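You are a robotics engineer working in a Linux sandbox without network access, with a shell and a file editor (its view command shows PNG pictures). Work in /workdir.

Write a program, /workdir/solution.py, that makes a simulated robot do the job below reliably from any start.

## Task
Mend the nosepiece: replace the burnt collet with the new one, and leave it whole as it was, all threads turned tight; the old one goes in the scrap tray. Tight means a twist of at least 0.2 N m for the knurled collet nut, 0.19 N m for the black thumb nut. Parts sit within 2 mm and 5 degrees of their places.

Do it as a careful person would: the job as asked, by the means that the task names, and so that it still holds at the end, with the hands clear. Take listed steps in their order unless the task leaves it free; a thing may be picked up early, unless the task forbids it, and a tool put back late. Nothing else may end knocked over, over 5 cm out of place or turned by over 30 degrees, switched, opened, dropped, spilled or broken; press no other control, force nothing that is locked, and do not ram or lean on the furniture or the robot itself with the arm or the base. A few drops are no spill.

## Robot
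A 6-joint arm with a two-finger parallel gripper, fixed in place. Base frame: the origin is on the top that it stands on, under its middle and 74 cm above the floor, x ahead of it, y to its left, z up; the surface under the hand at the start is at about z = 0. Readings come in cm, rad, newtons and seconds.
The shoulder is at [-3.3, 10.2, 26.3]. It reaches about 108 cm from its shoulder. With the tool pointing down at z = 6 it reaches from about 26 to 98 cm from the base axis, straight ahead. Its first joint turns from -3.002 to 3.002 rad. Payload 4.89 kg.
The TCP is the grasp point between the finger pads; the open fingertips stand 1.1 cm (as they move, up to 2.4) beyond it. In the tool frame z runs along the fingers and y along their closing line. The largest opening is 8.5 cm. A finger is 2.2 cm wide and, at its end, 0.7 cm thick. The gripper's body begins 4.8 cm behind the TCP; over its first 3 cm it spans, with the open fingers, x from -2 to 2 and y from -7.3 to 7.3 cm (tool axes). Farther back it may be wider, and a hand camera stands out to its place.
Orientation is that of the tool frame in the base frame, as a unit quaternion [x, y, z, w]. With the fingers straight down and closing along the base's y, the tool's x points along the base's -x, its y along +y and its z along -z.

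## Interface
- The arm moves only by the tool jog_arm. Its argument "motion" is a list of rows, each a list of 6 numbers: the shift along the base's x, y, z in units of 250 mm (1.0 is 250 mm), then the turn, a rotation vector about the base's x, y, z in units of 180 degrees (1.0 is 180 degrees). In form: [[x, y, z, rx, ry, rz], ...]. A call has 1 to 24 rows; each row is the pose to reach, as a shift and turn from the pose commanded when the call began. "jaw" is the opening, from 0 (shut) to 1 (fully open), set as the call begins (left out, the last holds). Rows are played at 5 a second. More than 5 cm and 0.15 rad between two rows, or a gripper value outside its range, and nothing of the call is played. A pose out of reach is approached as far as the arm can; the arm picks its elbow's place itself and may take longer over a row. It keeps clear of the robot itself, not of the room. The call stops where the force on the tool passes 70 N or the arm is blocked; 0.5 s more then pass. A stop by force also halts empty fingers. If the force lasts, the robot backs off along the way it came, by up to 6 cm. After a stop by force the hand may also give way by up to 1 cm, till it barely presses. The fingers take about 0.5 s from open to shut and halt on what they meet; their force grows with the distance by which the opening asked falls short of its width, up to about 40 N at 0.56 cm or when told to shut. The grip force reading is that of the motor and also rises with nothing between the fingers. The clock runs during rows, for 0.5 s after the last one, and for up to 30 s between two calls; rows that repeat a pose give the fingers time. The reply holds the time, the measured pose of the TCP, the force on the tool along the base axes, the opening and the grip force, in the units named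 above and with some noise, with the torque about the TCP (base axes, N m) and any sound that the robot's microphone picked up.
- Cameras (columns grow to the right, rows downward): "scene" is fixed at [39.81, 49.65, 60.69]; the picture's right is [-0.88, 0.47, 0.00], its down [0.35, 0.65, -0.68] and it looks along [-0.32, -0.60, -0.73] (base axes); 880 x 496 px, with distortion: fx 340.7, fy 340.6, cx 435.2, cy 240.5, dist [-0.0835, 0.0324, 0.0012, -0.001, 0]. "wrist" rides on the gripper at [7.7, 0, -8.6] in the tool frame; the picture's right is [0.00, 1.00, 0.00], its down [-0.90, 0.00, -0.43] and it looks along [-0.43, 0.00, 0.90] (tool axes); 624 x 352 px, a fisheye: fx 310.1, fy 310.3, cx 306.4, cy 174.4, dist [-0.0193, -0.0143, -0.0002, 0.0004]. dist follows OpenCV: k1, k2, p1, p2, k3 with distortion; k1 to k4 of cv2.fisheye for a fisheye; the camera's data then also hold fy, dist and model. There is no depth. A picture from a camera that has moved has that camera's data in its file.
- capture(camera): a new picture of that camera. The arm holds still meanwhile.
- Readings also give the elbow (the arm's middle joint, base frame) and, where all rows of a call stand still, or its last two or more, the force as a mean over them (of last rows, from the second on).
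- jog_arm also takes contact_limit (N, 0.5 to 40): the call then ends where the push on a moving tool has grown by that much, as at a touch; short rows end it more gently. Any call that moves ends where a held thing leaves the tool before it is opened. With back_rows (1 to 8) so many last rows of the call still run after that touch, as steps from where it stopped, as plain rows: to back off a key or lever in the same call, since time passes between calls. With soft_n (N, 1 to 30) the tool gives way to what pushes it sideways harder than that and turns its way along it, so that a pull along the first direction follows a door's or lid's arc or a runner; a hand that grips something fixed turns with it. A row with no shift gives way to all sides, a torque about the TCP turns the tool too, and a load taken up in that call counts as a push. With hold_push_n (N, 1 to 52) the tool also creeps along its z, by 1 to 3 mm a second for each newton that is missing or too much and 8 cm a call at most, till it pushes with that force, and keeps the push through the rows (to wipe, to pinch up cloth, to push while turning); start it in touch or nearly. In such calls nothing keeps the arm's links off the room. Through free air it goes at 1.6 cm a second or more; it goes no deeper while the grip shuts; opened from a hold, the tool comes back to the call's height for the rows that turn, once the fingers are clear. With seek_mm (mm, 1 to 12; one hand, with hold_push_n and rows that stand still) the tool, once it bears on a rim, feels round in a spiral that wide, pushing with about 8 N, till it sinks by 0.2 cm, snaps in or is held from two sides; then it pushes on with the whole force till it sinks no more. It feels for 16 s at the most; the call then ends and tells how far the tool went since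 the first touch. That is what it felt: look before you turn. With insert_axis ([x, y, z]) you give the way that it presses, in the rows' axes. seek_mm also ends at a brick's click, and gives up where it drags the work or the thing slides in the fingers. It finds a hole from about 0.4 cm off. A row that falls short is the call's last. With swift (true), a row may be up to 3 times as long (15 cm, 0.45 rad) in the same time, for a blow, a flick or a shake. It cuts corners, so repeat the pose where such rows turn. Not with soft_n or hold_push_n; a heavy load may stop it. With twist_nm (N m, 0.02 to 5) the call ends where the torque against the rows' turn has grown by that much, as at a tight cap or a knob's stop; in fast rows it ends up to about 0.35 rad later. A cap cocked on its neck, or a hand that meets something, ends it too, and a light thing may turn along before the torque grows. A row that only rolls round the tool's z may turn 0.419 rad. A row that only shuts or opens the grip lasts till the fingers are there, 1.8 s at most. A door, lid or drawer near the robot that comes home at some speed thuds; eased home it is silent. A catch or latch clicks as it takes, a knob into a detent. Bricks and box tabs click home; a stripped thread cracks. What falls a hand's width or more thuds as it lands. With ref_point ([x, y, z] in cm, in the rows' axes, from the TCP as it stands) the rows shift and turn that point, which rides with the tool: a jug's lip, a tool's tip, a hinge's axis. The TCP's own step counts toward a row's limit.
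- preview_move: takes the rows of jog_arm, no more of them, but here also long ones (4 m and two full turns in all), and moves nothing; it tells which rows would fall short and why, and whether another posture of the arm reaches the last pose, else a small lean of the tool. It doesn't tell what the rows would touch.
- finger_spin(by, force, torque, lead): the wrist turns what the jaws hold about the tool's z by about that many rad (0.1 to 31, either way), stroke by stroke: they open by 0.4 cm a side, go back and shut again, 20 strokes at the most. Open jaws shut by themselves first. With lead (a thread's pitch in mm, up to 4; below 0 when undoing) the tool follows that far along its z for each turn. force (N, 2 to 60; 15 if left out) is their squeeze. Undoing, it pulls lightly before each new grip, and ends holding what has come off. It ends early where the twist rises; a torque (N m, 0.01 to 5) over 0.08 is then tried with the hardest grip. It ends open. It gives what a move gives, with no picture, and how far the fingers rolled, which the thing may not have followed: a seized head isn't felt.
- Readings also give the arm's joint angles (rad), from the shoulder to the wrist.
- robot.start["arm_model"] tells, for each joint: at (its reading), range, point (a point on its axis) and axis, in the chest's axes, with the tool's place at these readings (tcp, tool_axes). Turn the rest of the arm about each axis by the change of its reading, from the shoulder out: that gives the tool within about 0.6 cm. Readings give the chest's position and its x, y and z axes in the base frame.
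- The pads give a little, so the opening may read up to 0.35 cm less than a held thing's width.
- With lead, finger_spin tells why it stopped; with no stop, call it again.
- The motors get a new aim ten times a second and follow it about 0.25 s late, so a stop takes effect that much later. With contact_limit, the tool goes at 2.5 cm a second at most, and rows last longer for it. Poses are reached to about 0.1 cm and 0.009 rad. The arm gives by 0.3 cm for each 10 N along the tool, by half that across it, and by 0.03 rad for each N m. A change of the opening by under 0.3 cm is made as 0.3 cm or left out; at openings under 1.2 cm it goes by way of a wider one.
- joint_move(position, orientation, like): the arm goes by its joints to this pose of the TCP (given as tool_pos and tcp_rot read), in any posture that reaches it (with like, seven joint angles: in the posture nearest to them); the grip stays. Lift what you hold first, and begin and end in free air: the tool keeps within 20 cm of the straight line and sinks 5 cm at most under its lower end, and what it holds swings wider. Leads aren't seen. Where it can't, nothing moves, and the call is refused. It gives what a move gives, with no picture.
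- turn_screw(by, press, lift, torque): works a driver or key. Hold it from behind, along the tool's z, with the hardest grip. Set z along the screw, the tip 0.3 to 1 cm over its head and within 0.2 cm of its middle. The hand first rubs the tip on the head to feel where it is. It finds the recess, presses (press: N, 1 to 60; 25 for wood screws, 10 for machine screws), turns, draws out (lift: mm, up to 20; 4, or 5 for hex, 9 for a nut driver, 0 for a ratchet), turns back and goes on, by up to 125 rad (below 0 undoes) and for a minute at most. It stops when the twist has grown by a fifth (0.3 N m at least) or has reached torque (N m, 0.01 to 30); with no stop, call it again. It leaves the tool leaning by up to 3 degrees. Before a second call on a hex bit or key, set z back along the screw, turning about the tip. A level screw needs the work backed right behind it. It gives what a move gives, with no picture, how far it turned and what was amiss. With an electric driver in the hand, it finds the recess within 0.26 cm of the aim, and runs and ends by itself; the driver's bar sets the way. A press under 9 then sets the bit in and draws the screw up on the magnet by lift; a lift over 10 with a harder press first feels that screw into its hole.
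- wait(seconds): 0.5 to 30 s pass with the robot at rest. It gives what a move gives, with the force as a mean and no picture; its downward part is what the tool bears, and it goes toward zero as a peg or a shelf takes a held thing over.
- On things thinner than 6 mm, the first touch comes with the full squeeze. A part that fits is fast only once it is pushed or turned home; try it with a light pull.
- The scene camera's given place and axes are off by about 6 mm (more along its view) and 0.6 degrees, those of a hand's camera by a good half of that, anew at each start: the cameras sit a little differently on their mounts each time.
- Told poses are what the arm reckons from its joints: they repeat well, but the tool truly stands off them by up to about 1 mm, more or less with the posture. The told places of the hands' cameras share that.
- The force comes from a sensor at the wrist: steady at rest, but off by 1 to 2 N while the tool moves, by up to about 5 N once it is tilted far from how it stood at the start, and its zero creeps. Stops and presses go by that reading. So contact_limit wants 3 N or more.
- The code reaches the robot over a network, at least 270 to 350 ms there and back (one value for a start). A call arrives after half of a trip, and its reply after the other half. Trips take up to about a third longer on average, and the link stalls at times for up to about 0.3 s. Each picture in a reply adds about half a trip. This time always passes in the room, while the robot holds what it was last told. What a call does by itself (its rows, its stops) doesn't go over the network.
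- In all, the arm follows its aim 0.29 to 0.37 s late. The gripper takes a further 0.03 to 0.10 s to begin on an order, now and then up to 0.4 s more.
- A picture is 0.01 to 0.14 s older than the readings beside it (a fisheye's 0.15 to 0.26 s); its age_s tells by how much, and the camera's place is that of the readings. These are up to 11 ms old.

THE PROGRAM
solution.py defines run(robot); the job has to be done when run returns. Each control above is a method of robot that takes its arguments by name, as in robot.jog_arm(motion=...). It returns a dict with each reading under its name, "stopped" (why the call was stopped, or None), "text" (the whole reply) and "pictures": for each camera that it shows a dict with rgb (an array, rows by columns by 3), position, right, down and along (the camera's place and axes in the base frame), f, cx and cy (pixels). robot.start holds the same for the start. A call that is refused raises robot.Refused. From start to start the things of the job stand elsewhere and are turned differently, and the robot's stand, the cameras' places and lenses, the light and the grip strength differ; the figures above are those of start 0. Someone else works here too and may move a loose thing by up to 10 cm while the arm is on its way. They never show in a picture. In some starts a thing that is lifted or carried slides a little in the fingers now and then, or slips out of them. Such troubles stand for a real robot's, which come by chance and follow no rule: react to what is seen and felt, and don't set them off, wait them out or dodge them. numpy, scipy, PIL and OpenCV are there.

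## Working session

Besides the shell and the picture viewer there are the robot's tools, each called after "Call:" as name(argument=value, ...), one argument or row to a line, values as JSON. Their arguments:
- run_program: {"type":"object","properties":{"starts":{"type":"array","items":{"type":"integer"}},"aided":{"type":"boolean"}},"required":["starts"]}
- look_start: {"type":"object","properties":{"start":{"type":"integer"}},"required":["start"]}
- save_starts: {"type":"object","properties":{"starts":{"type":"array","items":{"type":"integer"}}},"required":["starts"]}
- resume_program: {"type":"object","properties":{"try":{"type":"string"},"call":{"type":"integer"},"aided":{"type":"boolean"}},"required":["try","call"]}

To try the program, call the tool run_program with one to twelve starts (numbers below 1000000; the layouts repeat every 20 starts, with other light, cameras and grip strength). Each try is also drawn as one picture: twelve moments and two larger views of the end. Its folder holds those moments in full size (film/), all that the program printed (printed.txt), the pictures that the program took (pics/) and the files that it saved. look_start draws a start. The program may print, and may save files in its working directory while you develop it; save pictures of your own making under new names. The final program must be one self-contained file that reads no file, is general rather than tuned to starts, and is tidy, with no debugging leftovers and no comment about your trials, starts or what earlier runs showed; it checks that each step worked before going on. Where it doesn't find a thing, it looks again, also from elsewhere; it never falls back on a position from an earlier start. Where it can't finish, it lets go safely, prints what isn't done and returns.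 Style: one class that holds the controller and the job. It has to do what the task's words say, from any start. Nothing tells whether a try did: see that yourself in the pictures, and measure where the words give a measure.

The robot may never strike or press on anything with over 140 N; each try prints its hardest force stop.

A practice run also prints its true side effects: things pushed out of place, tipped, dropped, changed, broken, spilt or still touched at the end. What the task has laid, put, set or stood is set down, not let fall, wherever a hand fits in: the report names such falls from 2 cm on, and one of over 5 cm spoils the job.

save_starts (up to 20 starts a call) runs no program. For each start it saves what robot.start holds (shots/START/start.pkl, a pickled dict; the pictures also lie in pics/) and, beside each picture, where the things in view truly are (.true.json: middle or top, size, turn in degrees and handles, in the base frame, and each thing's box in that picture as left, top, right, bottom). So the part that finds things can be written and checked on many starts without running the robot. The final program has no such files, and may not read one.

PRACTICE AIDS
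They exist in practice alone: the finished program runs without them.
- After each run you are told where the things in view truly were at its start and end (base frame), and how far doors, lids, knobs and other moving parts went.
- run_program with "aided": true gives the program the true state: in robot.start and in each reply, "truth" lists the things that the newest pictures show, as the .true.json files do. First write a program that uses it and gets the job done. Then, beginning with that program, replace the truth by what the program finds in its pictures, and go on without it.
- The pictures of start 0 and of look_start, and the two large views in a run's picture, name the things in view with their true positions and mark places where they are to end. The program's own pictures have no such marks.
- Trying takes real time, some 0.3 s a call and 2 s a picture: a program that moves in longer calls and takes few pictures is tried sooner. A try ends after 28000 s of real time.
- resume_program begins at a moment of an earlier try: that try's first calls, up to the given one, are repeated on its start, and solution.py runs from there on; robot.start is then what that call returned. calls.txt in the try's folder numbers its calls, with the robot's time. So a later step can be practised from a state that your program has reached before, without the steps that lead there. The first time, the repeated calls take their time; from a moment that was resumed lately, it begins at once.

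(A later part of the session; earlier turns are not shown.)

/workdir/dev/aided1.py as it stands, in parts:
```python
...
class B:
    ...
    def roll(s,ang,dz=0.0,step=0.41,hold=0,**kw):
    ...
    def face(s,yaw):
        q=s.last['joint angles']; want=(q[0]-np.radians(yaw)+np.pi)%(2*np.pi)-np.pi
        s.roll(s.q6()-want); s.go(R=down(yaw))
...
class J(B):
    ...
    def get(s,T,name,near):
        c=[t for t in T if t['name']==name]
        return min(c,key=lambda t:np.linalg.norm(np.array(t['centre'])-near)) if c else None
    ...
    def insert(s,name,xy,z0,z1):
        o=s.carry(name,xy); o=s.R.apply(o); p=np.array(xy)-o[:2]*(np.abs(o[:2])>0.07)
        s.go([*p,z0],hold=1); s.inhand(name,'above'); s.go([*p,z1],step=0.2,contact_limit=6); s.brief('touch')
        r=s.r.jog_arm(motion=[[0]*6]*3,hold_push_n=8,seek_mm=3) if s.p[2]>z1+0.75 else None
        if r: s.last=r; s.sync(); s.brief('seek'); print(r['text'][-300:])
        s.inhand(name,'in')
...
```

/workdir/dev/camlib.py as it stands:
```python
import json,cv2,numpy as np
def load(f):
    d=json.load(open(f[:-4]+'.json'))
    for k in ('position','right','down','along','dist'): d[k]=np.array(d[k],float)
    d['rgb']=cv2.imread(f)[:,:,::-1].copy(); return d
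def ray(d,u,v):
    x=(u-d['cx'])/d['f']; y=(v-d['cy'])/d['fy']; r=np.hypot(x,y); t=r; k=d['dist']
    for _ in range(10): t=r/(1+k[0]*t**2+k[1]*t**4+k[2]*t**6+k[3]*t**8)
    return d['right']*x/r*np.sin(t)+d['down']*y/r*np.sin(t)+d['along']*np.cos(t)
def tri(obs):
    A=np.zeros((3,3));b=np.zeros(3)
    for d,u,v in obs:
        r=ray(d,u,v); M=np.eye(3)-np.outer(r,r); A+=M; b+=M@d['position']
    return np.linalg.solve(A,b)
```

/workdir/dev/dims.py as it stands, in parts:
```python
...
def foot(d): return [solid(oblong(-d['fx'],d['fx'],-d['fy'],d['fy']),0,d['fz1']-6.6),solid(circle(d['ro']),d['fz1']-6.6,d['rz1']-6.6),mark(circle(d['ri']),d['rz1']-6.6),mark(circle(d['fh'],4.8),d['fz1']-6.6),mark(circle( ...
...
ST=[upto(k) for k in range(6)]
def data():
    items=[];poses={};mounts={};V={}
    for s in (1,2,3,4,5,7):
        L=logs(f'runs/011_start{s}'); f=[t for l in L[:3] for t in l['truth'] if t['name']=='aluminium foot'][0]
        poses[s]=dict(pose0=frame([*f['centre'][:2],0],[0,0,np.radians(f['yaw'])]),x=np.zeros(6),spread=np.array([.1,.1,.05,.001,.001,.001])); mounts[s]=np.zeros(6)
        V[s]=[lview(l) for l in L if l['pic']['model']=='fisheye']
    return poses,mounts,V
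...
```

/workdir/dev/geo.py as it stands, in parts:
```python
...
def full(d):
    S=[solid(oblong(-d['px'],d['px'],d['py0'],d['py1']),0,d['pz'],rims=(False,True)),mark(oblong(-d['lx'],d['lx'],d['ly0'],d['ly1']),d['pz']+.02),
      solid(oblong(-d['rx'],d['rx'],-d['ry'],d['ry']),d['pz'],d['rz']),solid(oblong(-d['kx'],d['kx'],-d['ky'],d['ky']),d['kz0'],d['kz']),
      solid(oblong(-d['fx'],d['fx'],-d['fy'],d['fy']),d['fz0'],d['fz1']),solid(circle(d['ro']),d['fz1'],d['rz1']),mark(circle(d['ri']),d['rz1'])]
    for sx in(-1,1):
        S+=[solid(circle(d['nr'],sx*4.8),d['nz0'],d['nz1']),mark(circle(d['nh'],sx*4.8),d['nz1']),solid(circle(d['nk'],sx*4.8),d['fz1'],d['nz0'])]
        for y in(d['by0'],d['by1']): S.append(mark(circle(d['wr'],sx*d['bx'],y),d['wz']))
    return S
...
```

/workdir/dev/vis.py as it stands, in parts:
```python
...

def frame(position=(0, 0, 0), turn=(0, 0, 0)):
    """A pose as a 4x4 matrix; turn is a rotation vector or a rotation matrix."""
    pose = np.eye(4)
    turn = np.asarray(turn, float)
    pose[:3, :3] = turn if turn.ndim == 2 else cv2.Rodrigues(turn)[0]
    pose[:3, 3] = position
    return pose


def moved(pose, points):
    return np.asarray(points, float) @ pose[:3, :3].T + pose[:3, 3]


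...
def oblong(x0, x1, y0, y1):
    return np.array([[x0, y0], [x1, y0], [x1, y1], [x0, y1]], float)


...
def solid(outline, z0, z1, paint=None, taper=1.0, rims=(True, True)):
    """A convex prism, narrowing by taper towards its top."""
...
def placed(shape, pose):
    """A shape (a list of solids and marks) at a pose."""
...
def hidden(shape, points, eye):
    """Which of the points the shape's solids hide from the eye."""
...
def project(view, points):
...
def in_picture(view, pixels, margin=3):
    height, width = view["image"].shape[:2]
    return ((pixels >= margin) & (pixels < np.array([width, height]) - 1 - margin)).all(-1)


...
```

View /workdir/viz/a.png

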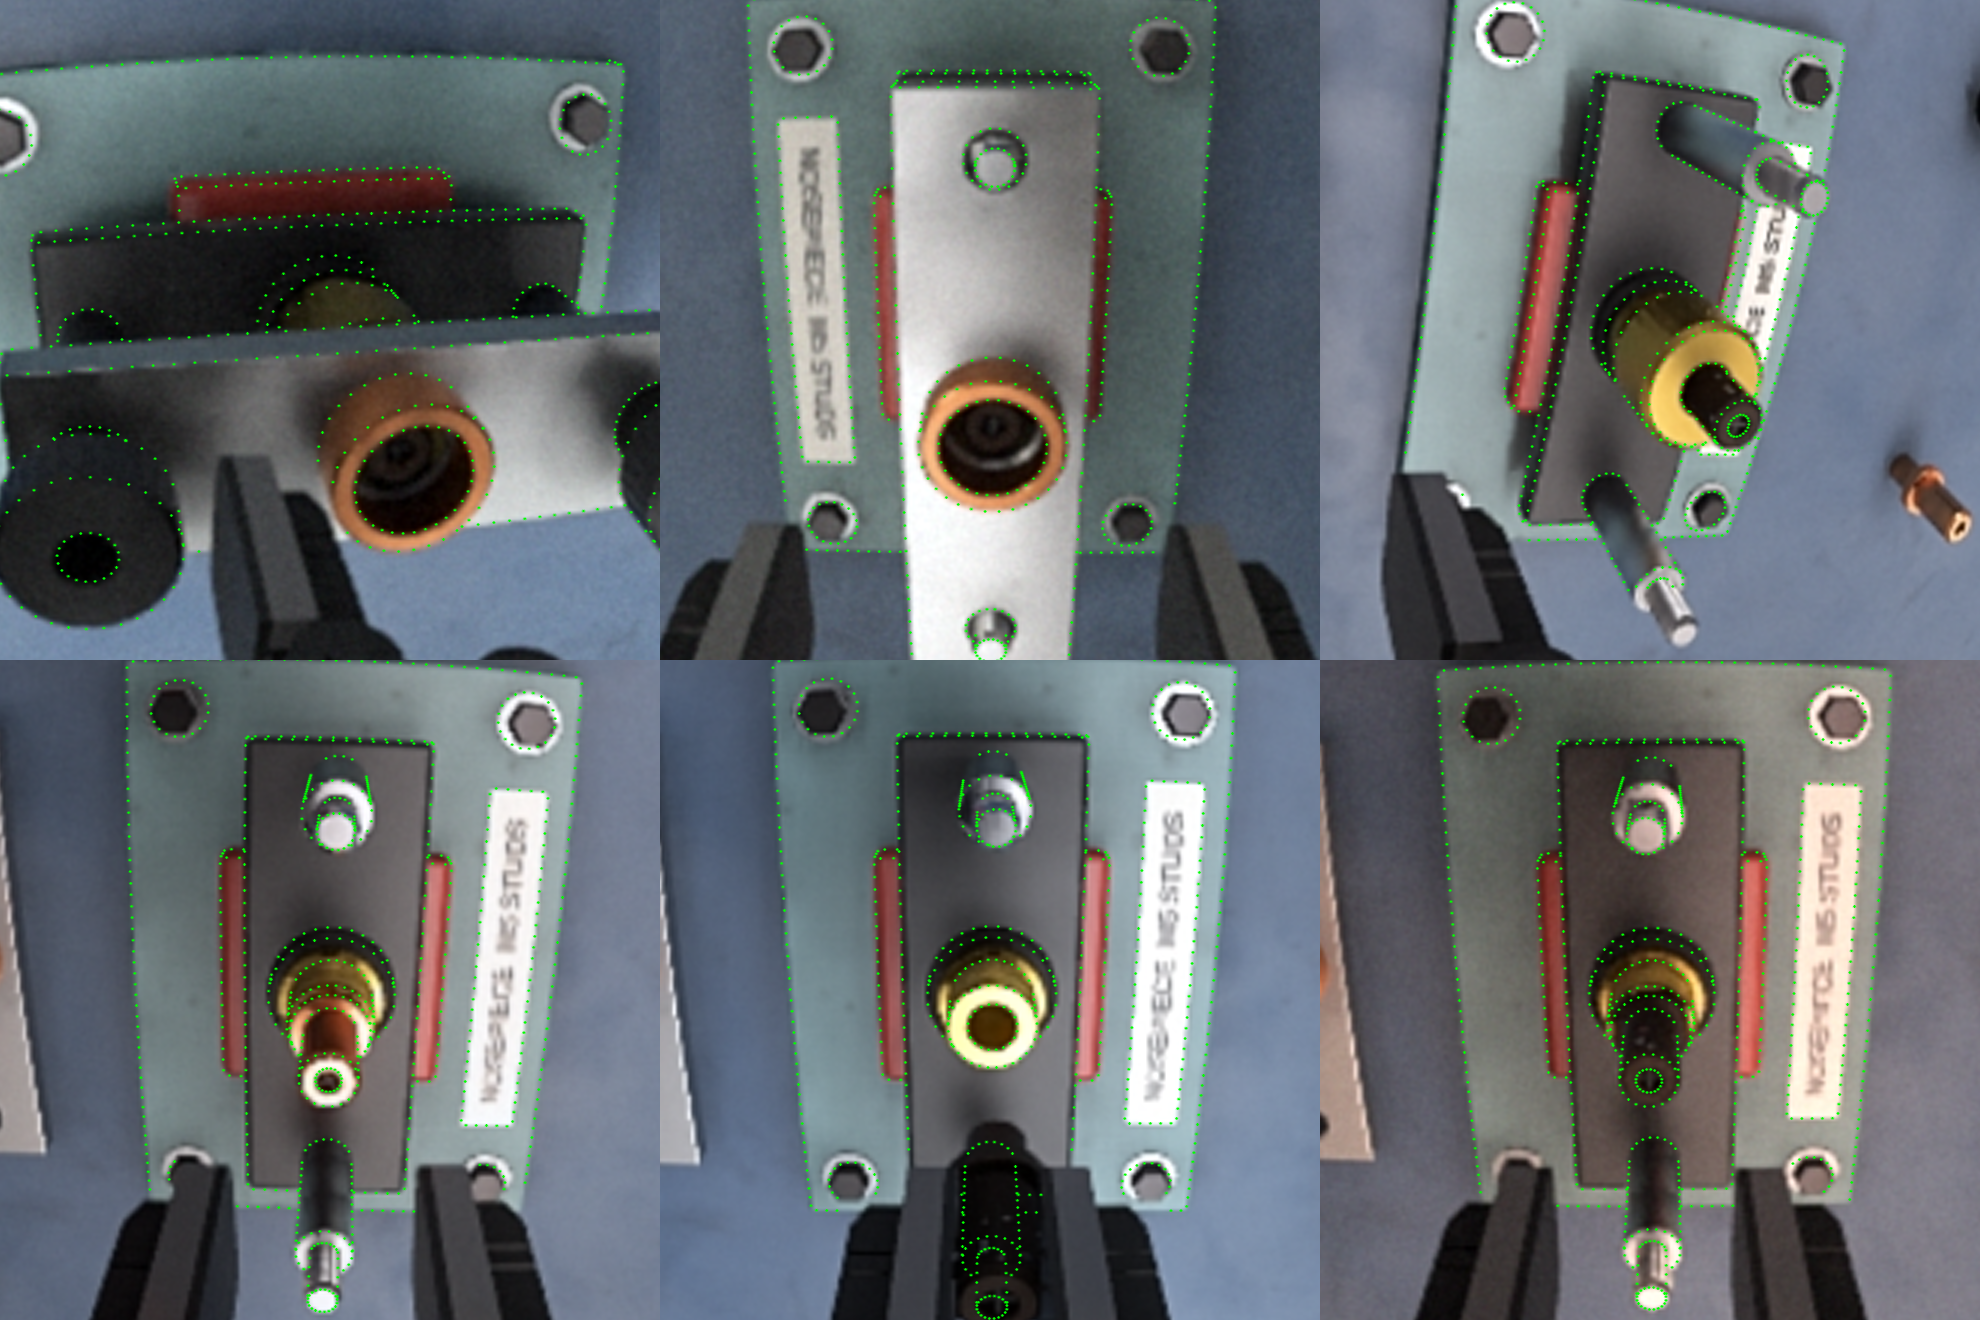

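```bash
cd /workdir; cat > dev/cols.py <<'E'
import sys; sys.path.insert(0,'dev')
from dims import *
d,mounts,poses=pickle.load(open('dev/cal.pkl','rb')); _,_,V=data()
def sil(v,S,shrink=0):
    m=np.zeros(v['rgb'].shape[:2],np.uint8)
    for p in S:
        if 'planes' in p: cv2.fillConvexPoly(m,cv2.convexHull(np.clip(project(v,p['edges'][:,:3]),-2000,2000).round().astype(np.int32)),1)
    if shrink>0: m=cv2.erode(m,np.ones((2*shrink+1,)*2))
    if shrink<0: m=cv2.dilate(m,np.ones((1-2*shrink,)*2))
    return m>0
B={'new collet':(collet,2.0),'black thumb nut':(thumb,1.1),'knurled collet nut':(cnut,.9),'aluminium foot':(lambda d:foot(d)[:1],.95),'burnt collet':(collet,2.0)}
S={k:b(d) for k,(b,z) in B.items()}; full=ST[5](d)
out={}
for s in V:
    C={}
    for v in V[s]:
        m=mounts[s]; v['pose']=v['told']@frame(m[:3],m[3:]); rgb=cv2.GaussianBlur(v['rgb'].astype(np.float32),(0,0),.8); hm=sil(v,v['screens'],-4); F=poses[s]['pose']
        def pts(name,P,occ=True):
            P=moved(F,P); px=project(v,P); k=in_picture(v,px)&~hidden(placed(full,F)+v['screens'],P,v['pose'][:3,3]); px=px[k].round().astype(int); C.setdefault(name,[]).append(rgb[px[:,1],px[:,0]])
        if v['tag'] in('cal','high'):
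            pts('white',[[x,y,.85] for x in np.arange(-4.3,4.4,.3) for y in(-4.93,-3.85)]); pts('teal',[[x,y,.85] for x in np.arange(-5,5,.5) for y in(3.6,4.5)])
            pts('bench',[[x,y,0] for x in np.arange(-12,12,1.) for y in np.arange(-30,-9,1.)])
        elif v['tag'].startswith(('down','at')): pts('benchlow',[[x,y,0] for x in np.arange(-6,0,1.3) for y in np.arange(-30,-9,1.3) if all(np.linalg.norm(moved(F,[x,y,0])[:2]-t.get('centre',[0,0])[:2])>6 for t in v['truth'])] or [[0,-99,0]])
        for t in v['truth']:
            if t['name'] in B and t['tilt']<3 and t['foot_top_z'][0]<.5:
                k=sil(v,placed(S[t['name']],frame(np.array(t['centre'])-[0,0,B[t['name']][1]],[0,0,np.radians(t['yaw'])])),2)&~hm&~sil(v,placed(full,F),-2)
                C.setdefault(t['name'],[]).append(rgb[k])
            if t['name']=='gun scrap':
                k=sil(v,placed([solid(oblong(-5.5,5.5,-4,4),0,.5)],frame([*t['top'][:2],0],[0,0,np.radians(t['yaw'])])),2)&~hm&~sil(v,placed(full,F),-2)
                if 'burnt' not in v['tag'] and v['tag']!='tray': C.setdefault('red',[]).append(rgb[k])
    out[s]={k:np.vstack(c) for k,c in C.items()}
pickle.dump(out,open('dev/cols.pkl','wb'))
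np.set_printoptions(precision=2)
for k in out[2]:
    print(k)
    for s in out:
        if k not in out[s] or not len(out[s][k]): continue
        c=np.log(out[s][k]+8); q=lambda a:np.percentile(a,[3,50,97])
        print('   ',s,len(c),'r-g',q(c[:,0]-c[:,1]),'b-g',q(c[:,2]-c[:,1]),'b-r',q(c[:,2]-c[:,0]),'max',q(out[s][k].max(1)).round())
E
time python3 dev/cols.py
```

```text
white
    1 406 r-g [-0.02 -0.    0.  ] b-g [-0. -0.  0.] b-r [-0.    0.    0.02] max [250. 254. 255.]
    2 406 r-g [-0.02  0.01  0.03] b-g [-0.06 -0.04 -0.01] b-r [-0.08 -0.06  0.01] max [175. 191. 224.]
    3 406 r-g [0.01 0.09 0.15] b-g [-0.1  -0.08 -0.05] b-r [-0.24 -0.17 -0.06] max [238. 252. 255.]
    4 406 r-g [-0.01 -0.    0.02] b-g [-0.04 -0.01 -0.  ] b-r [-0.06 -0.    0.01] max [223. 248. 254.]
    5 406 r-g [-0.03 -0.01  0.01] b-g [-0.    0.    0.01] b-r [-0.01  0.01  0.04] max [216. 242. 255.]
    7 406 r-g [-0.02  0.    0.04] b-g [-0.03 -0.01  0.01] b-r [-0.06 -0.01  0.02] max [219. 246. 255.]
teal
    1 260 r-g [-0.2  -0.16 -0.14] b-g [-0.    0.01  0.03] b-r [0.15 0.18 0.22] max [ 94. 153. 178.]
    2 260 r-g [-0.18 -0.16 -0.14] b-g [-0.02 -0.    0.01] b-r [0.13 0.15 0.18] max [ 76.  93. 109.]
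    3 260 r-g [-0.05 -0.01  0.02] b-g [-0.07 -0.05 -0.04] b-r [-0.08 -0.05 -0.  ] max [ 76. 115. 150.]
    4 260 r-g [-0.17 -0.13 -0.1 ] b-g [-0.01 -0.01 -0.  ] b-r [0.09 0.12 0.16] max [104. 142. 173.]
    5 260 r-g [-0.2  -0.17 -0.14] b-g [0.04 0.05 0.06] b-r [0.18 0.21 0.25] max [108. 138. 171.]
    7 260 r-g [-0.15 -0.11 -0.09] b-g [0.   0.01 0.02] b-r [0.1  0.12 0.17] max [ 81. 127. 160.]
bench
    1 2918 r-g [-0.18 -0.15 -0.12] b-g [0.13 0.16 0.19] b-r [0.26 0.31 0.36] max [150. 172. 193.]
    2 2914 r-g [-0.15 -0.12 -0.1 ] b-g [0.12 0.14 0.16] b-r [0.22 0.27 0.31] max [110. 119. 135.]
    3 2914 r-g [-0.01  0.01  0.04] b-g [0.05 0.09 0.11] b-r [0.01 0.08 0.12] max [115. 132. 144.]
    4 2913 r-g [-0.15 -0.12 -0.08] b-g [0.11 0.14 0.16] b-r [0.2  0.26 0.3 ] max [136. 154. 170.]
    5 2906 r-g [-0.18 -0.15 -0.12] b-g [0.16 0.19 0.21] b-r [0.28 0.34 0.38] max [141. 157. 181.]
    7 2908 r-g [-0.12 -0.09 -0.06] b-g [0.13 0.16 0.18] b-r [0.19 0.25 0.3 ] max [131. 148. 158.]
new collet
    1 15564 r-g [0.13 0.37 0.65] b-g [-0.48 -0.27 -0.03] b-r [-1.11 -0.65 -0.2 ] max [ 41.  95. 231.]
    2 6104 r-g [0.21 0.4  0.64] b-g [-0.51 -0.3  -0.09] b-r [-1.12 -0.7  -0.31] max [ 22.  71. 210.]
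    3 17137 r-g [0.11 0.53 0.85] b-g [-0.62 -0.35 -0.13] b-r [-1.43 -0.89 -0.28] max [ 40. 104. 247.]
    4 7582 r-g [0.04 0.39 0.69] b-g [-0.51 -0.25 -0.04] b-r [-1.19 -0.65 -0.09] max [ 33.  93. 247.]
    5 5204 r-g [0.01 0.36 0.72] b-g [-0.6  -0.21 -0.  ] b-r [-1.3  -0.56 -0.02] max [ 26.  79. 253.]
    7 14749 r-g [0.05 0.4  0.69] b-g [-0.48 -0.25 -0.03] b-r [-1.16 -0.66 -0.09] max [ 36.  90. 224.]
red
    1 99404 r-g [0.41 0.86 1.06] b-g [-0.11 -0.05 -0.  ] b-r [-1.15 -0.92 -0.43] max [ 70. 142. 202.]
    2 109384 r-g [0.01 1.01 1.14] b-g [-0.15 -0.09 -0.01] b-r [-1.26 -1.1  -0.04] max [ 52. 125. 154.]
    3 71780 r-g [0.14 1.13 1.25] b-g [-0.19 -0.15 -0.07] b-r [-1.42 -1.28 -0.22] max [ 18. 134. 176.]
    4 192320 r-g [0.04 0.94 1.12] b-g [-0.13 -0.09 -0.02] b-r [-1.23 -1.03 -0.06] max [ 79. 151. 196.]
    5 41290 r-g [-0.01  0.93  1.07] b-g [-0.07 -0.03  0.04] b-r [-1.13 -0.96  0.01] max [  1. 139. 174.]
    7 64543 r-g [0.74 1.05 1.18] b-g [-0.12 -0.08 -0.  ] b-r [-1.3  -1.12 -0.78] max [ 41. 122. 164.]
benchlow
    1 411 r-g [-0.18 -0.15 -0.1 ] b-g [0.11 0.16 0.19] b-r [0.22 0.31 0.37] max [ 99. 173. 204.]
    2 325 r-g [-0.15 -0.13 -0.1 ] b-g [0.12 0.14 0.16] b-r [0.22 0.27 0.3 ] max [ 88. 119. 136.]
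    3 320 r-g [-0.01  0.02  0.1 ] b-g [-0.04  0.07  0.1 ] b-r [-0.13  0.05  0.11] max [ 73. 135. 193.]
    4 274 r-g [-0.14 -0.12 -0.07] b-g [0.09 0.13 0.16] b-r [0.16 0.25 0.3 ] max [144. 162. 185.]
    5 255 r-g [-0.17 -0.15 -0.09] b-g [0.12 0.18 0.21] b-r [0.22 0.33 0.38] max [152. 171. 218.]
    7 255 r-g [-0.12 -0.1  -0.05] b-g [0.11 0.16 0.19] b-r [0.15 0.26 0.31] max [105. 142. 157.]
black thumb nut
    1 81355 r-g [-0.16 -0.02  0.02] b-g [-0.01  0.02  0.19] b-r [-0.01  0.04  0.34] max [  9.  75. 134.]
    2 107094 r-g [-0.13  0.01  0.05] b-g [-0.04  0.    0.16] b-r [-0.05 -0.01  0.27] max [ 3. 42. 76.]
    3 71678 r-g [0.02 0.14 0.18] b-g [-0.09 -0.05  0.12] b-r [-0.25 -0.2   0.08] max [  7.  69. 116.]
    4 50618 r-g [-0.12  0.02  0.06] b-g [-0.21  0.01  0.18] b-r [-0.25 -0.02  0.29] max [  5.  50. 135.]
    5 35808 r-g [-0.15 -0.01  0.02] b-g [0.   0.06 0.23] b-r [0.   0.06 0.37] max [  3.  55. 123.]
    7 87861 r-g [-0.09  0.04  0.06] b-g [-0.    0.03  0.19] b-r [-0.05 -0.02  0.27] max [ 3. 52. 99.]
aluminium foot
    1 112725 r-g [-0.16 -0.    0.4 ] b-g [-0.36 -0.    0.18] b-r [-0.76  0.01  0.34] max [ 53. 179. 255.]
    2 178528 r-g [-0.11  0.02  0.46] b-g [-0.42 -0.02  0.13] b-r [-0.88 -0.04  0.24] max [ 30. 111. 220.]
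    3 165248 r-g [0.02 0.15 0.59] b-g [-0.46 -0.07  0.07] b-r [-1.05 -0.22  0.02] max [ 36. 146. 255.]
    5 91259 r-g [-0.14  0.    0.43] b-g [-0.34  0.03  0.19] b-r [-0.76  0.03  0.32] max [ 42. 140. 255.]
    7 172757 r-g [-0.07  0.05  0.48] b-g [-0.38  0.    0.15] b-r [-0.86 -0.05  0.22] max [ 35. 130. 255.]
knurled collet nut
    1 28617 r-g [-0.02  0.09  0.52] b-g [-0.82 -0.53 -0.14] b-r [-1.18 -0.64 -0.14] max [ 22. 167. 255.]
    2 23205 r-g [-0.    0.17  0.24] b-g [-0.79 -0.62 -0.17] b-r [-1.01 -0.79 -0.19] max [  6. 114. 230.]
    3 26697 r-g [0.01 0.22 0.81] b-g [-0.88 -0.61 -0.29] b-r [-1.39 -0.83 -0.39] max [ 24. 150. 255.]
    4 29148 r-g [-0.    0.14  0.56] b-g [-1.06 -0.52 -0.07] b-r [-1.6  -0.65 -0.08] max [ 19. 119. 255.]
    5 14890 r-g [-0.02  0.1   0.5 ] b-g [-0.93 -0.46 -0.1 ] b-r [-1.42 -0.55 -0.11] max [ 20. 130. 255.]
    7 25068 r-g [-0.    0.13  0.57] b-g [-0.85 -0.5  -0.1 ] b-r [-1.3  -0.63 -0.12] max [ 24. 138. 249.]
burnt collet
    1 2174 r-g [0.05 0.46 0.96] b-g [-0.2  -0.09  0.05] b-r [-1.06 -0.55 -0.08] max [ 8. 31. 72.]
    2 4690 r-g [0.08 0.47 1.03] b-g [-0.24 -0.13  0.02] b-r [-1.19 -0.62 -0.12] max [ 5. 29. 49.]
    3 1789 r-g [-0.03  0.51  1.14] b-g [-0.24 -0.14  0.02] b-r [-1.3  -0.65  0.03] max [ 0. 23. 60.]
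    4 3731 r-g [0.14 0.52 1.09] b-g [-0.2  -0.12 -0.02] b-r [-1.25 -0.63 -0.2 ] max [ 8. 36. 65.]
    5 2135 r-g [0.08 0.45 0.95] b-g [-0.12 -0.06  0.03] b-r [-1.03 -0.5  -0.09] max [ 8. 29. 65.]
    7 2149 r-g [0.09 0.47 0.98] b-g [-0.16 -0.09  0.  ] b-r [-1.07 -0.54 -0.12] max [ 4. 24. 51.]
real	0m24.518s
user	0m22.476s
sys	0m2.102s
```

```bash
mkdir -p /workdir/src; cd /workdir; cat > src/a_geometry.py <<'E'
"""Replace the burnt collet of a stud gun's nosepiece.

Things are found by fitting their shapes to the edges in the hand camera's pictures.
Lengths are in cm and angles in rad. A pose is a 4x4 matrix in the base frame.
"""
from types import SimpleNamespace

import cv2
import numpy as np
from numpy.linalg import inv, norm
from scipy.spatial.transform import Rotation

UP = np.array([0.0, 0.0, 1.0])
POINTING_DOWN = np.diag([-1.0, 1.0, -1.0])
FULL_OPENING = 8.5
WRIST_LIMIT = 2.8
LEAN_LIMIT = np.radians(54)
SURVEY_HEIGHT = 34.0
MAP_SPAN, MAP_CELL = 45.0, 0.1
GOOD_FIT = 0.4

# Colours as hue (degrees), its tolerance and the least saturation, in log-chroma.
HUES = {"bench": (-133, 26, 0.10), "teal": (180, 24, 0.07), "red": (5, 14, 0.45),
        "copper": (34, 22, 0.14), "brass": (76, 24, 0.16)}
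BENCH_COLOUR = np.array([0.75, 0.86, 1.0])


# ---------------------------------------------------------------- poses and shapes

def rotation(vector):
    return cv2.Rodrigues(np.asarray(vector, float))[0]


def frame(position=(0, 0, 0), turn=(0, 0, 0)):
    """A pose; turn is a rotation vector or a rotation matrix."""
    pose = np.eye(4)
    pose[:3, :3] = turn if np.ndim(turn) == 2 else rotation(turn)
    pose[:3, 3] = position
    return pose


def raised(pose, height):
    return frame(UP * height) @ pose


def moved(pose, points):
    return np.asarray(points, float) @ pose[:3, :3].T + pose[:3, 3]


def unit(vectors):
    return vectors / (norm(vectors, axis=-1, keepdims=True) + 1e-12)


def wrapped(angle):
    return (angle + np.pi) % (2 * np.pi) - np.pi


def heading(angle):
    return np.array([np.cos(angle), np.sin(angle), 0.0])


def bearing(vector):
    return np.arctan2(vector[1], vector[0])


def angle_between(a, b):
    return np.arctan2(norm(np.cross(a, b)), a @ b)


def swing(a, b):
    """The rotation vector of the shortest turn from direction a to direction b."""
    return unit(np.cross(a, b)) * angle_between(a, b)


def all_round(count):
    return np.arange(count) * 2 * np.pi / count


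def attitude(yaw, lean=(0, 0, 0)):
    """The tool's orientation: pointing down, turned by yaw, then leant by a rotation vector."""
    return rotation(lean) @ rotation(UP * yaw) @ POINTING_DOWN


def yaw_and_lean(pose):
    lean = swing(-UP, pose[:3, 2])
    return bearing(-rotation(-lean) @ pose[:3, 0]), lean


def circle(radius, x=0.0, y=0.0):
    angles = all_round(32 if radius > 0.7 else 20)
    return np.c_[x + radius * np.cos(angles), y + radius * np.sin(angles)]


def oblong(x0, x1, y0, y1):
    return np.array([[x0, y0], [x1, y0], [x1, y1], [x0, y1]], float)


def edge_rows(start, end, face_a, face_b, sharp):
    """Samples along one edge: point, direction, both faces' normals, sharpness."""
    count = max(1, round(norm(end - start) / 0.3))
    return [np.r_[start + (end - start) * (i + 0.5) / count, unit(end - start), face_a, face_b, sharp]
            for i in range(count)]


def solid(outline, z0, z1, taper=1.0, sharp=(True, True)):
    """A convex prism, narrowing by taper towards its top. Rims that aren't sharp show only in outline."""
    middle = outline.mean(0)
    low = np.c_[outline, np.full(len(outline), z0)]
    high = np.c_[middle + (outline - middle) * taper, np.full(len(outline), z1)]
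    low_next, high_next = np.roll(low, -1, 0), np.roll(high, -1, 0)
    sides = unit(np.cross(low_next - low, high - low))
    edges = []
    for i, side in enumerate(sides):
        edges += edge_rows(low[i], high[i], sides[i - 1], side, len(outline) < 8)
        edges += edge_rows(low[i], low_next[i], side, -UP, sharp[0])
        edges += edge_rows(high[i], high_next[i], side, UP, sharp[1])
    planes = np.r_[np.c_[sides, -(sides * low).sum(1)], [[0, 0, -1, z0], [0, 0, 1, -z1]]]
    return np.array(edges), planes, np.r_[low, high]


def mark(outline, z, facing=1):
    """The outline of a hole or a label on a level face."""
    ring = np.c_[outline, np.full(len(outline), z)]
    rows = [edge_rows(a, b, facing * UP, facing * UP, True) for a, b in zip(ring, np.roll(ring, -1, 0))]
    return np.vstack(rows), None, None


def shape_of(*pieces):
    """A shape made of solids and marks."""
    solids = [(planes, corners) for _, planes, corners in pieces if planes is not None]
    return SimpleNamespace(edges=np.vstack([edges for edges, _, _ in pieces]), solids=solids,
                           corners=np.vstack([corners for _, corners in solids]))


def joined(things):
    """One shape from (shape, pose) pairs."""
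    pieces = []
    for shape, pose in things:
        edges = shape.edges.copy()
        edges[:, :12] = (edges[:, :12].reshape(-1, 3) @ pose[:3, :3].T).reshape(-1, 12)
        edges[:, :3] += pose[:3, 3]
        pieces.append((edges, None, None))
        pieces += [(edges[:0], planes @ inv(pose), moved(pose, corners)) for planes, corners in shape.solids]
    return shape_of(*pieces)


def middle_of(shape, pose):
    return moved(pose, (shape.corners.min(0) + shape.corners.max(0)) / 2)


def resting(shape, turn, spot):
    """The pose in which a shape, so turned, stands on a spot with its middle over it."""
    pose = frame(turn=turn)
    offset = np.r_[middle_of(shape, pose)[:2], moved(pose, shape.corners)[:, 2].min()]
    return frame(spot - offset, turn)


def hidden(shape, points, eye):
    """Which of the points the shape's solids hide from the eye."""
    result = np.zeros(len(points), bool)
    for planes, _ in shape.solids:
        slope = (eye - points) @ planes[:, :3].T + 1e-12
        cut = -(points @ planes[:, :3].T + planes[:, 3] + 0.01) / slope
        result |= np.where(slope > 0, cut, 1).min(1) > np.where(slope < 0, cut, 0).max(1).clip(0)
    return result


# The stand's frame lies on the bench under the spindle, x through the legs, the label towards -y.
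STAND = shape_of(
    solid(oblong(-7.55, 7.55, -5.74, 5.14), 0, 0.8, sharp=(False, True)),
    mark(oblong(-4.62, 4.62, -5.12, -3.67), 0.81),
    solid(oblong(-2.85, 2.85, -2.73, 2.73), 0.8, 1.8, sharp=(True, False)),
    solid(oblong(-5.77, 5.77, -2.07, 2.07), 1.85, 2.57),
    solid(circle(1.45), 2.57, 3.4), solid(circle(0.93), 3.4, 5.03), mark(circle(0.52), 5.03),
    *[solid(circle(0.62, x), 2.57, 6.6) for x in (-4.8, 4.8)],
    *[solid(circle(0.33, x), 6.6, 8.23) for x in (-4.8, 4.8)],
    *[solid(circle(0.72, x, y), 0.8, 1.1, sharp=(False, False)) for x in (-6.38, 6.38) for y in (-4.4, 3.8)])
TRAY = shape_of(
    solid(oblong(-6.2, 6.2, -4.7, 4.7), 0, 0.4, sharp=(False, False)),
    *[solid(oblong(x, x + 0.4, -4.7, 4.7), 0, 3.0, sharp=(False, False)) for x in (-6.6, 6.2)],
    *[solid(oblong(-6.2, 6.2, y, y + 0.4), 0, 3.0, sharp=(False, False)) for y in (-5.1, 4.7)])
COLLET = shape_of(solid(circle(0.5), 0, 1.4), solid(circle(0.85), 1.4, 1.75),
                  solid(circle(0.58), 1.75, 4.0), mark(circle(0.25), 4.0))
COLLET_NUT = shape_of(solid(circle(1.49), 0, 1.66, sharp=(True, False)),
                      solid(circle(1.49), 1.66, 1.8, taper=0.91, sharp=(False, True)),
                      mark(circle(0.63), 1.8), mark(circle(0.95), 0, facing=-1))
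THUMB_NUT = shape_of(solid(circle(0.76), 0, 1.1), solid(circle(1.28), 1.1, 2.2),
                     mark(circle(0.41), 2.2), mark(circle(0.41), 0, facing=-1))
FOOT = shape_of(solid(oblong(-6, 6, -1.69, 1.69), 0, 0.9), solid(circle(1.28), 0.9, 1.9), mark(circle(0.94), 1.9),
                mark(circle(0.94), 0, facing=-1),
                *[mark(circle(0.52, x), z, facing) for x in (-4.8, 4.8) for z, facing in ((0.9, 1), (0, -1))])


def tip_length(width):
    """How far the fingertips stand beyond the TCP at an opening."""
    return np.interp(width, [0, 1.2, 3.0, 4.5, 6.5, 8.5], [2.45, 2.48, 2.41, 2.24, 1.85, 1.13])


def block(low, high, spacing):
    """Points that fill a box."""
    axes = [np.linspace(a, b, int(abs(b - a) / spacing) + 2) for a, b in zip(low, high)]
    return np.stack(np.meshgrid(*axes), -1).reshape(-1, 3)


def finger_blocks(width):
    """Both fingers' pads and links as blocks of points, in the tool frame."""
    half, tip = width / 2, tip_length(width)
    finger = [block((-1.1, half, tip - 3.75), (1.1, half + 0.75, tip), 0.4),
              block((-0.9, half + 0.7, tip - 4.2), (0.9, half + 1.5, tip - 0.7), 0.8),
              block((-2, half, -4.2), (2, half + 3.1, tip - 4.2), 1.0),
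              block((-2, 0, -9.3), (2, max(6.2, half + 3.1), -4.8), 1.4)]
    return finger + [points * [1, -1, 1] for points in finger]


def hand_points(width):
    """The fingers, the gripper's body, the wrist and the camera as points, in the tool frame."""
    body = [np.c_[circle(4.0 if z > -16 else 5.0)[::2], np.full(16, z)] for z in np.arange(-6.3, -30, -2)]
    return np.vstack([*finger_blocks(width), *body, block((-6, -2, -13), (-4, 2, -8.3), 1.5),
                      block((6.4, -1.4, -11.6), (10.2, 1.4, -7.9), 1.2)])


E
cat > src/b_vision.py <<'E'
# ---------------------------------------------------------------- vision

def make_view(picture, mount, bench, fingers=()):
    """A picture made ready for fitting.

    mount corrects the camera's told pose, bench is the bench's colour in this camera,
    and fingers are blocks of points that stand in the way.
    """
    left, _, right = np.linalg.svd(np.c_[picture["right"], picture["down"], picture["along"]])
    rgb = picture["rgb"].astype(np.float32)
    view = SimpleNamespace(
        pose=frame(picture["position"], left @ right) @ mount, fisheye=picture["model"] == "fisheye",
        focal=np.array([picture["f"], picture["fy"]]), centre=np.array([picture["cx"], picture["cy"]]),
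        dist=picture["dist"], image=cv2.GaussianBlur(np.sqrt(rgb / 255 + 0.02), (0, 0), 0.6), paints={},
        colour=(cv2.GaussianBlur(rgb, (0, 0), 0.8) + 8) * np.float32(BENCH_COLOUR / bench))
    clear = np.ones(rgb.shape[:2], np.float32)
    if view.fisheye:
        rows, columns = np.indices(clear.shape)
        clear[np.hypot(columns - view.centre[0], rows - view.centre[1]) > 0.49 * clear.shape[1]] = 0
    for points in fingers:
        cv2.fillConvexPoly(clear, cv2.convexHull(project(view, points).round().astype(np.int32)), 0)
    view.clear = cv2.erode(clear, np.ones((5, 5)), borderValue=0)
    return view


def project(view, points):
    local = (points - view.pose[:3, 3]) @ view.pose[:3, :3]
    k = view.dist
    if view.fisheye:
        off = np.hypot(local[..., 0], local[..., 1]) + 1e-12
        angle = np.arctan2(off, local[..., 2])
        a2 = np.minimum(angle, 1.3) ** 2
        flat = local[..., :2] * (angle * (1 + a2 * (k[0] + a2 * (k[1] + a2 * (k[2] + a2 * k[3])))) / off)[..., None]
    else:
        flat = local[..., :2] / np.maximum(local[..., 2:], 1e-3)
        x, y = flat[..., 0], flat[..., 1]
        r2 = np.minimum(x * x + y * y, 4.0)
        gain = 1 + r2 * (k[0] + r2 * (k[1] + r2 * k[4])) + 2 * k[2] * y + 2 * k[3] * x
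        flat = np.stack([x * gain + k[3] * r2, y * gain + k[2] * r2], -1)
    return flat * view.focal + view.centre


def sample(image, pixels):
    """The image's values at the pixels, zero outside it."""
    if pixels.size == 0:
        return np.zeros(pixels.shape[:-1] + image.shape[2:])
    flat = np.clip(pixels, -9, 9999).reshape(-1, pixels.shape[-2], 2).astype(np.float32)
    values = cv2.remap(image, flat, None, cv2.INTER_LINEAR, borderMode=cv2.BORDER_CONSTANT)
    return values.reshape(pixels.shape[:-1] + image.shape[2:])


def ramp(value, zero, one):
    return np.clip((value - zero) / (one - zero), 0, 1)


def paint_map(view, paint):
    """How well each pixel fits a paint, from 0 to 1."""
    if paint not in view.paints:
        red, green, blue = np.log(view.colour).transpose(2, 0, 1)
        saturation, light = np.hypot(red - green, green - blue), view.colour.max(2)
        if paint in HUES:
            hue, tolerance, least = HUES[paint]
            off = np.degrees(abs(wrapped(np.arctan2(green - blue, red - green) - np.radians(hue))))
            match = ramp(off, 1.3 * tolerance, 0.7 * tolerance) * ramp(saturation, 0.7 * least, 1.3 * least)
        elif paint == "burnt":
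            match = ramp(light, 0.45, 0.3)
        elif paint == "black":
            match = np.maximum(ramp(saturation, 0.15, 0.1) * ramp(light, 0.9, 0.7), ramp(light, 0.3, 0.2))
        else:
            match = (1 - sum(paint_map(view, other) for other in ("bench", "teal", "red"))).clip(0)
        view.paints[paint] = (match * view.clear).astype(np.float32)
    return view.paints[paint]


def ground_grid(centre, span, cell, z=0.0):
    steps = np.arange(-round(span / cell), round(span / cell) + 1) * cell
    x, y = np.meshgrid(centre[0] + steps, centre[1] + steps)
    return np.stack([x, y, np.full_like(x, z)], -1)


def bench_colour(picture, mount, centre, span, share):
    """The colour of the bluest share of the ground that a picture shows round a centre."""
    view = make_view(picture, mount, BENCH_COLOUR)
    colours = sample(view.colour, project(view, ground_grid(centre, span, span / 60))).reshape(-1, 3)
    colours = colours[colours.min(1) > 45]
    if len(colours) < 50:
        return BENCH_COLOUR * 150
    blueness = colours[:, 2] / colours[:, 0]
    return np.median(colours[blueness >= np.quantile(blueness, 1 - share)], 0)


def ground_plan(views, paint, grid):
    """How well all views that show a grid point agree that it has the paint."""
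    logs, count = 0, 0
    for view in views:
        pixels = project(view, grid)
        seen = sample(view.clear, pixels)
        logs = logs + seen * np.log(sample(paint_map(view, paint), pixels) + 0.1)
        count = count + seen
    return np.where(count > 0.5, np.exp(logs / np.maximum(count, 0.5)) - 0.1, 0).astype(np.float32)


def guesses(views, shape, paint, turns, centre, span, levels=(0.0,), cell=0.3):
    """Rough poses of a shape where the views show its paint in its outline, best first."""
    plans, found = {}, []
    for turn in turns:
        pose = resting(shape, turn, np.zeros(3))
        half = int((abs(moved(pose, shape.corners)[:, :2]).max() + 1.2) / cell) + 2
        inside = np.zeros((2 * half + 1,) * 2, np.float32)
        for _, corners in shape.solids:
            outline = (moved(pose, corners)[:, :2] / cell + half).round().astype(np.int32)
            cv2.fillConvexPoly(inside, cv2.convexHull(outline), 1)
        around = cv2.dilate(inside, np.ones((3, 3)), iterations=max(2, round(0.9 / cell))) - inside
        for level in levels:
            z = round(2 * (level + min(middle_of(shape, pose)[2], 1.0))) / 2
            grid = ground_grid(centre, span, cell, z)
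            if z not in plans:
                plans[z] = ground_plan(views, paint, grid)
            response = cv2.filter2D(plans[z], -1, inside / inside.sum() - around / around.sum())
            for _ in range(4):
                _, value, _, (column, row) = cv2.minMaxLoc(response)
                found.append((value, frame([*grid[row, column, :2], level]) @ pose))
                cv2.circle(response, (column, row), half, 0, -1)
    return sorted(found, key=lambda guess: -guess[0])


def visible_edges(view, shape, pose, screen=None):
    """The edge samples of a shape that the view shows: points, pixels, and normals in the picture."""
    rows = shape.edges
    eye = moved(inv(pose), view.pose[:3, 3])
    sight = unit(eye - rows[:, :3])
    front_a, front_b = (sight * rows[:, 6:9]).sum(1), (sight * rows[:, 9:12]).sum(1)
    rows = rows[np.where(rows[:, 12] > 0, np.maximum(front_a, front_b) > 0.08, front_a * front_b < 0)]
    rows = rows[~hidden(shape, rows[:, :3], eye)]
    points = moved(pose, rows[:, :3])
    pixels = project(view, points)
    along = project(view, moved(pose, rows[:, :3] + 0.05 * rows[:, 3:6])) - pixels
    keep = sample(view.clear, pixels) > 0.9
    if screen is not None:
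        keep &= ~hidden(screen, points, view.pose[:3, 3])
    return points[keep], pixels[keep], unit(along[keep] @ [[0, 1], [-1, 0]])


def edge_search(view, pixels, normals, reach):
    """The offset along each normal to the likeliest edge, and the trust in that edge from 0 to 1."""
    steps = np.arange(-reach - 1.0, reach + 1.01, 0.5)
    line = pixels[:, None] + steps[:, None] * normals[:, None]
    beside = normals[:, None, ::-1] * [1, -1]
    before, here, after = (sample(view.image, line + k * beside) for k in (-1, 0, 1))
    profile = (before + here + after) / 3
    across = norm(profile[:, 2:] - profile[:, :-2], axis=2)
    left, peak, right = across[:, :-2], across[:, 1:-1], across[:, 2:]
    slant = norm(after - before, axis=2)[:, 2:-2] / (2 * peak + 1e-6)
    trust = ((peak >= left) & (peak > right)) * ramp(peak, 0.008, 0.035) / (1 + (slant / 0.6) ** 4)
    steps = steps[2:-2]
    best = np.arange(len(pixels)), (trust * np.sqrt(peak) * np.exp(-(steps / reach) ** 2)).argmax(1)
    shift = 0.25 * (left - right)[best] / np.minimum((left - 2 * peak + right)[best], -1e-6)
    return steps[best[1]] + shift.clip(-0.5, 0.5), trust[best]


def adjust(views, shape, pose, spread, reaches, basis=None, screen=None, mount_spread=(0,) * 6):
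    """Fit a shape's pose to the edges in the views; gives the pose and a correction of the camera's mount.

    spread says how far the pose may shift along and turn about the axes of basis,
    mount_spread the same for the camera. Each reach (pixels) makes one round.
    """
    basis = frame(middle_of(shape, pose)) if basis is None else basis
    local, scale, state = inv(basis) @ pose, np.r_[spread, mount_spread], np.zeros(12)
    mount = np.eye(4)
    for reach in reaches:
        slopes, offsets, trusts = [], [], []
        for view in views:
            view = SimpleNamespace(**{**vars(view), "pose": view.pose @ mount})
            points, pixels, normals = visible_edges(view, shape, pose, screen)
            offset, trust = edge_search(view, pixels, normals, reach)
            pull = ((project(view, points + 0.01 * np.eye(3)[:, None]) - pixels) * normals).sum(2).T / 0.01
            slopes.append(np.hstack([sign * vectors @ axes[:3, :3] for sign, axes in ((1, basis), (-1, view.pose))
                                     for vectors in (pull, np.cross(points - axes[:3, 3], pull))]))
            offsets.append(offset)
            trusts.append(trust)
        slope, offset, trust = np.vstack(slopes) * scale, np.concatenate(offsets), np.concatenate(trusts)
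        step = np.zeros(12)
        for width in (0.6, 0.4, 0.3, 0.25):
            weighted = slope.T * (trust / (1 + ((offset - slope @ step) / (width * reach)) ** 2))
            step = np.linalg.solve(weighted @ slope + np.eye(12), weighted @ offset - state)
        state += step
        change = (state * scale).reshape(4, 3)
        pose, mount = basis @ frame(*change[:2]) @ local, frame(*change[2:])
    return pose, mount


def agreement(views, shape, pose, paint=None, screen=None):
    """The share of a shape's edges that the views show in place, with its paint on one side."""
    scores = []
    for view in views:
        _, pixels, normals = visible_edges(view, shape, pose, screen)
        offset, trust = edge_search(view, pixels, normals, 1.5)
        score = trust * np.exp(-(offset / 1.1) ** 2)
        if paint:
            sides = pixels + np.array([-2.5, -1.5, 1.5, 2.5])[:, None, None] * normals
            score *= 0.2 + 0.8 * sample(paint_map(view, paint), sides).max(0)
        scores.append(score)
    scores = np.concatenate(scores)
    return scores.sum() / (len(scores) + 10)


def best_fit(views, shape, paint, poses, spread, screen=None):
    """Refine each of the poses; gives the score and the pose of the best."""
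    def refined(pose, reaches):
        pose = adjust(views, shape, pose, spread, reaches, screen=screen)[0]
        return agreement(views, shape, pose, paint, screen), pose

    rough = sorted((refined(pose, (8, 5, 3)) for pose in poses), key=lambda fit: -fit[0])
    return max((refined(pose, (4, 3, 2, 2)) for _, pose in rough[:5]), key=lambda fit: fit[0], default=(0.0, None))


E
cat src/a_geometry.py src/b_vision.py > dev/core.py
cat > dev/t1.py <<'E'
import sys,pickle,json,time; sys.path.insert(0,'dev')
from core import *
np.set_printoptions(precision=2,suppress=True,linewidth=160)
turns=[rotation(UP*a) for a in all_round(12)[:6]]; ims=[]
for s in range(20):
    st=pickle.load(open(f'shots/{s}/start.pkl','rb')); t=[t for t in json.load(open(f'shots/{s}/pics/000_scene.true.json'))['things'] if 'foot' in t['name'] or 'nut' in t['name']][0]
    t0=time.time(); p=st['pictures']['scene']; b=bench_colour(p,np.eye(4),np.zeros(3),100,0.2); v=make_view(p,np.eye(4),b)
    G=guesses([v],STAND,'teal',turns,np.zeros(3),100,cell=1.0)
    out=[]
    for val,pose in G:
        ring=moved(frame(pose[:3,3]),np.vstack([np.c_[circle(r),np.zeros(32)] for r in (11,14)]))
        out.append((val*ground_plan([v],'bench',ring).mean(),val,pose[:2,3]))
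    out.sort(key=lambda o:-o[0]); alt=[o for o in out if norm(o[2]-out[0][2])>10][0]
    print(s,np.log(b/b[1]),'err',out[0][2]-t['centre'][:2],'%.2f %.2f'%out[0][:2],'next %.2f %.2f'%alt[:2],alt[2],'%.1fs'%(time.time()-t0))
    ims.append(cv2.resize(np.dstack([paint_map(v,'bench'),paint_map(v,'teal'),paint_map(v,'red')])*255,None,fx=.55,fy=.55,interpolation=cv2.INTER_AREA).astype(np.uint8))
cv2.imwrite('viz/a.png',np.vstack([np.hstack(ims[i:i+4]) for i in range(0,20,4)]))
E
python3 dev/t1.py
```

```text
0 [-0.23  0.    0.17] err [ 12.85 -41.74] 0.02 0.36 next 0.01 0.32 [-94.26   5.85] 0.1s
1 [-0.21  0.    0.22] err [-0.3  0. ] 0.27 0.27 next 0.11 0.25 [-11.26 -86.15] 0.1s
2 [-0.14  0.    0.18] err [-1.  -1.7] 0.29 0.33 next 0.15 0.19 [68.  -6.7] 0.1s
3 [-0.17  0.    0.2 ] err [1.  1.3] 0.27 0.32 next 0.15 0.36 [93.85 45.74] 0.1s
4 [-0.15  0.    0.18] err [0.  2.3] 0.23 0.31 next 0.16 0.51 [100.   40.3] 0.1s
5 [-0.19  0.    0.24] err [0.  2.3] 0.30 0.35 next 0.16 0.43 [ 10.74 -31.85] 0.1s
6 [-0.13  0.    0.14] err [-1.   1.3] 0.24 0.30 next 0.12 0.24 [76.  36.3] 0.1s
7 [-0.11  0.    0.16] err [-63.26 -53.15] 0.09 0.31 next 0.08 0.30 [  5.7 -53. ] 0.1s
8 [-0.17  0.    0.25] err [-1.   1.3] 0.28 0.34 next 0.12 0.50 [91.7 37. ] 0.1s
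9 [-0.2  0.   0.2] err [-58.15 -22.74] 0.16 0.29 next 0.01 0.36 [-34.3  -4. ] 0.1s
10 [-0.12  0.    0.19] err [-63.26  17.15] 0.19 0.54 next 0.18 0.48 [15.  -7.7] 0.1s
11 [-0.13  0.    0.16] err [-67.3  17. ] 0.17 0.52 next 0.02 0.48 [-23.3 -30. ] 0.1s
12 [-0.12  0.    0.2 ] err [-1.3 -1. ] 0.28 0.32 next 0.11 0.18 [ 18.7 -65. ] 0.1s
13 [-0.12  0.    0.15] err [-1.  -0.7] 0.29 0.34 next 0.15 0.19 [68.  -5.7] 0.1s
14 [-0.17  0.    0.16] err [2.  1.3] 0.23 0.28 next 0.18 0.40 [ 23.74 -27.15] 0.1s
15 [-0.19  0.    0.23] err [-1.   1.3] 0.25 0.33 next 0.11 0.17 [63.  11.3] 0.1s
16 [-0.12  0.    0.19] err [-52.26 -26.15] 0.22 0.50 next 0.19 0.22 [76.   6.3] 0.1s
17 [-0.15  0.    0.22] err [-0.3  0. ] 0.27 0.27 next 0.19 0.66 [21.  -7.7] 0.1s
18 [-0.17  0.    0.22] err [-62.26 -46.85] 0.09 0.38 next 0.04 0.49 [-3.15 -2.74] 0.1s
19 [-0.16  0.    0.15] err [-70.   17.3] 0.07 0.43 next 0.04 0.41 [-36.3  -1. ] 0.1s
```

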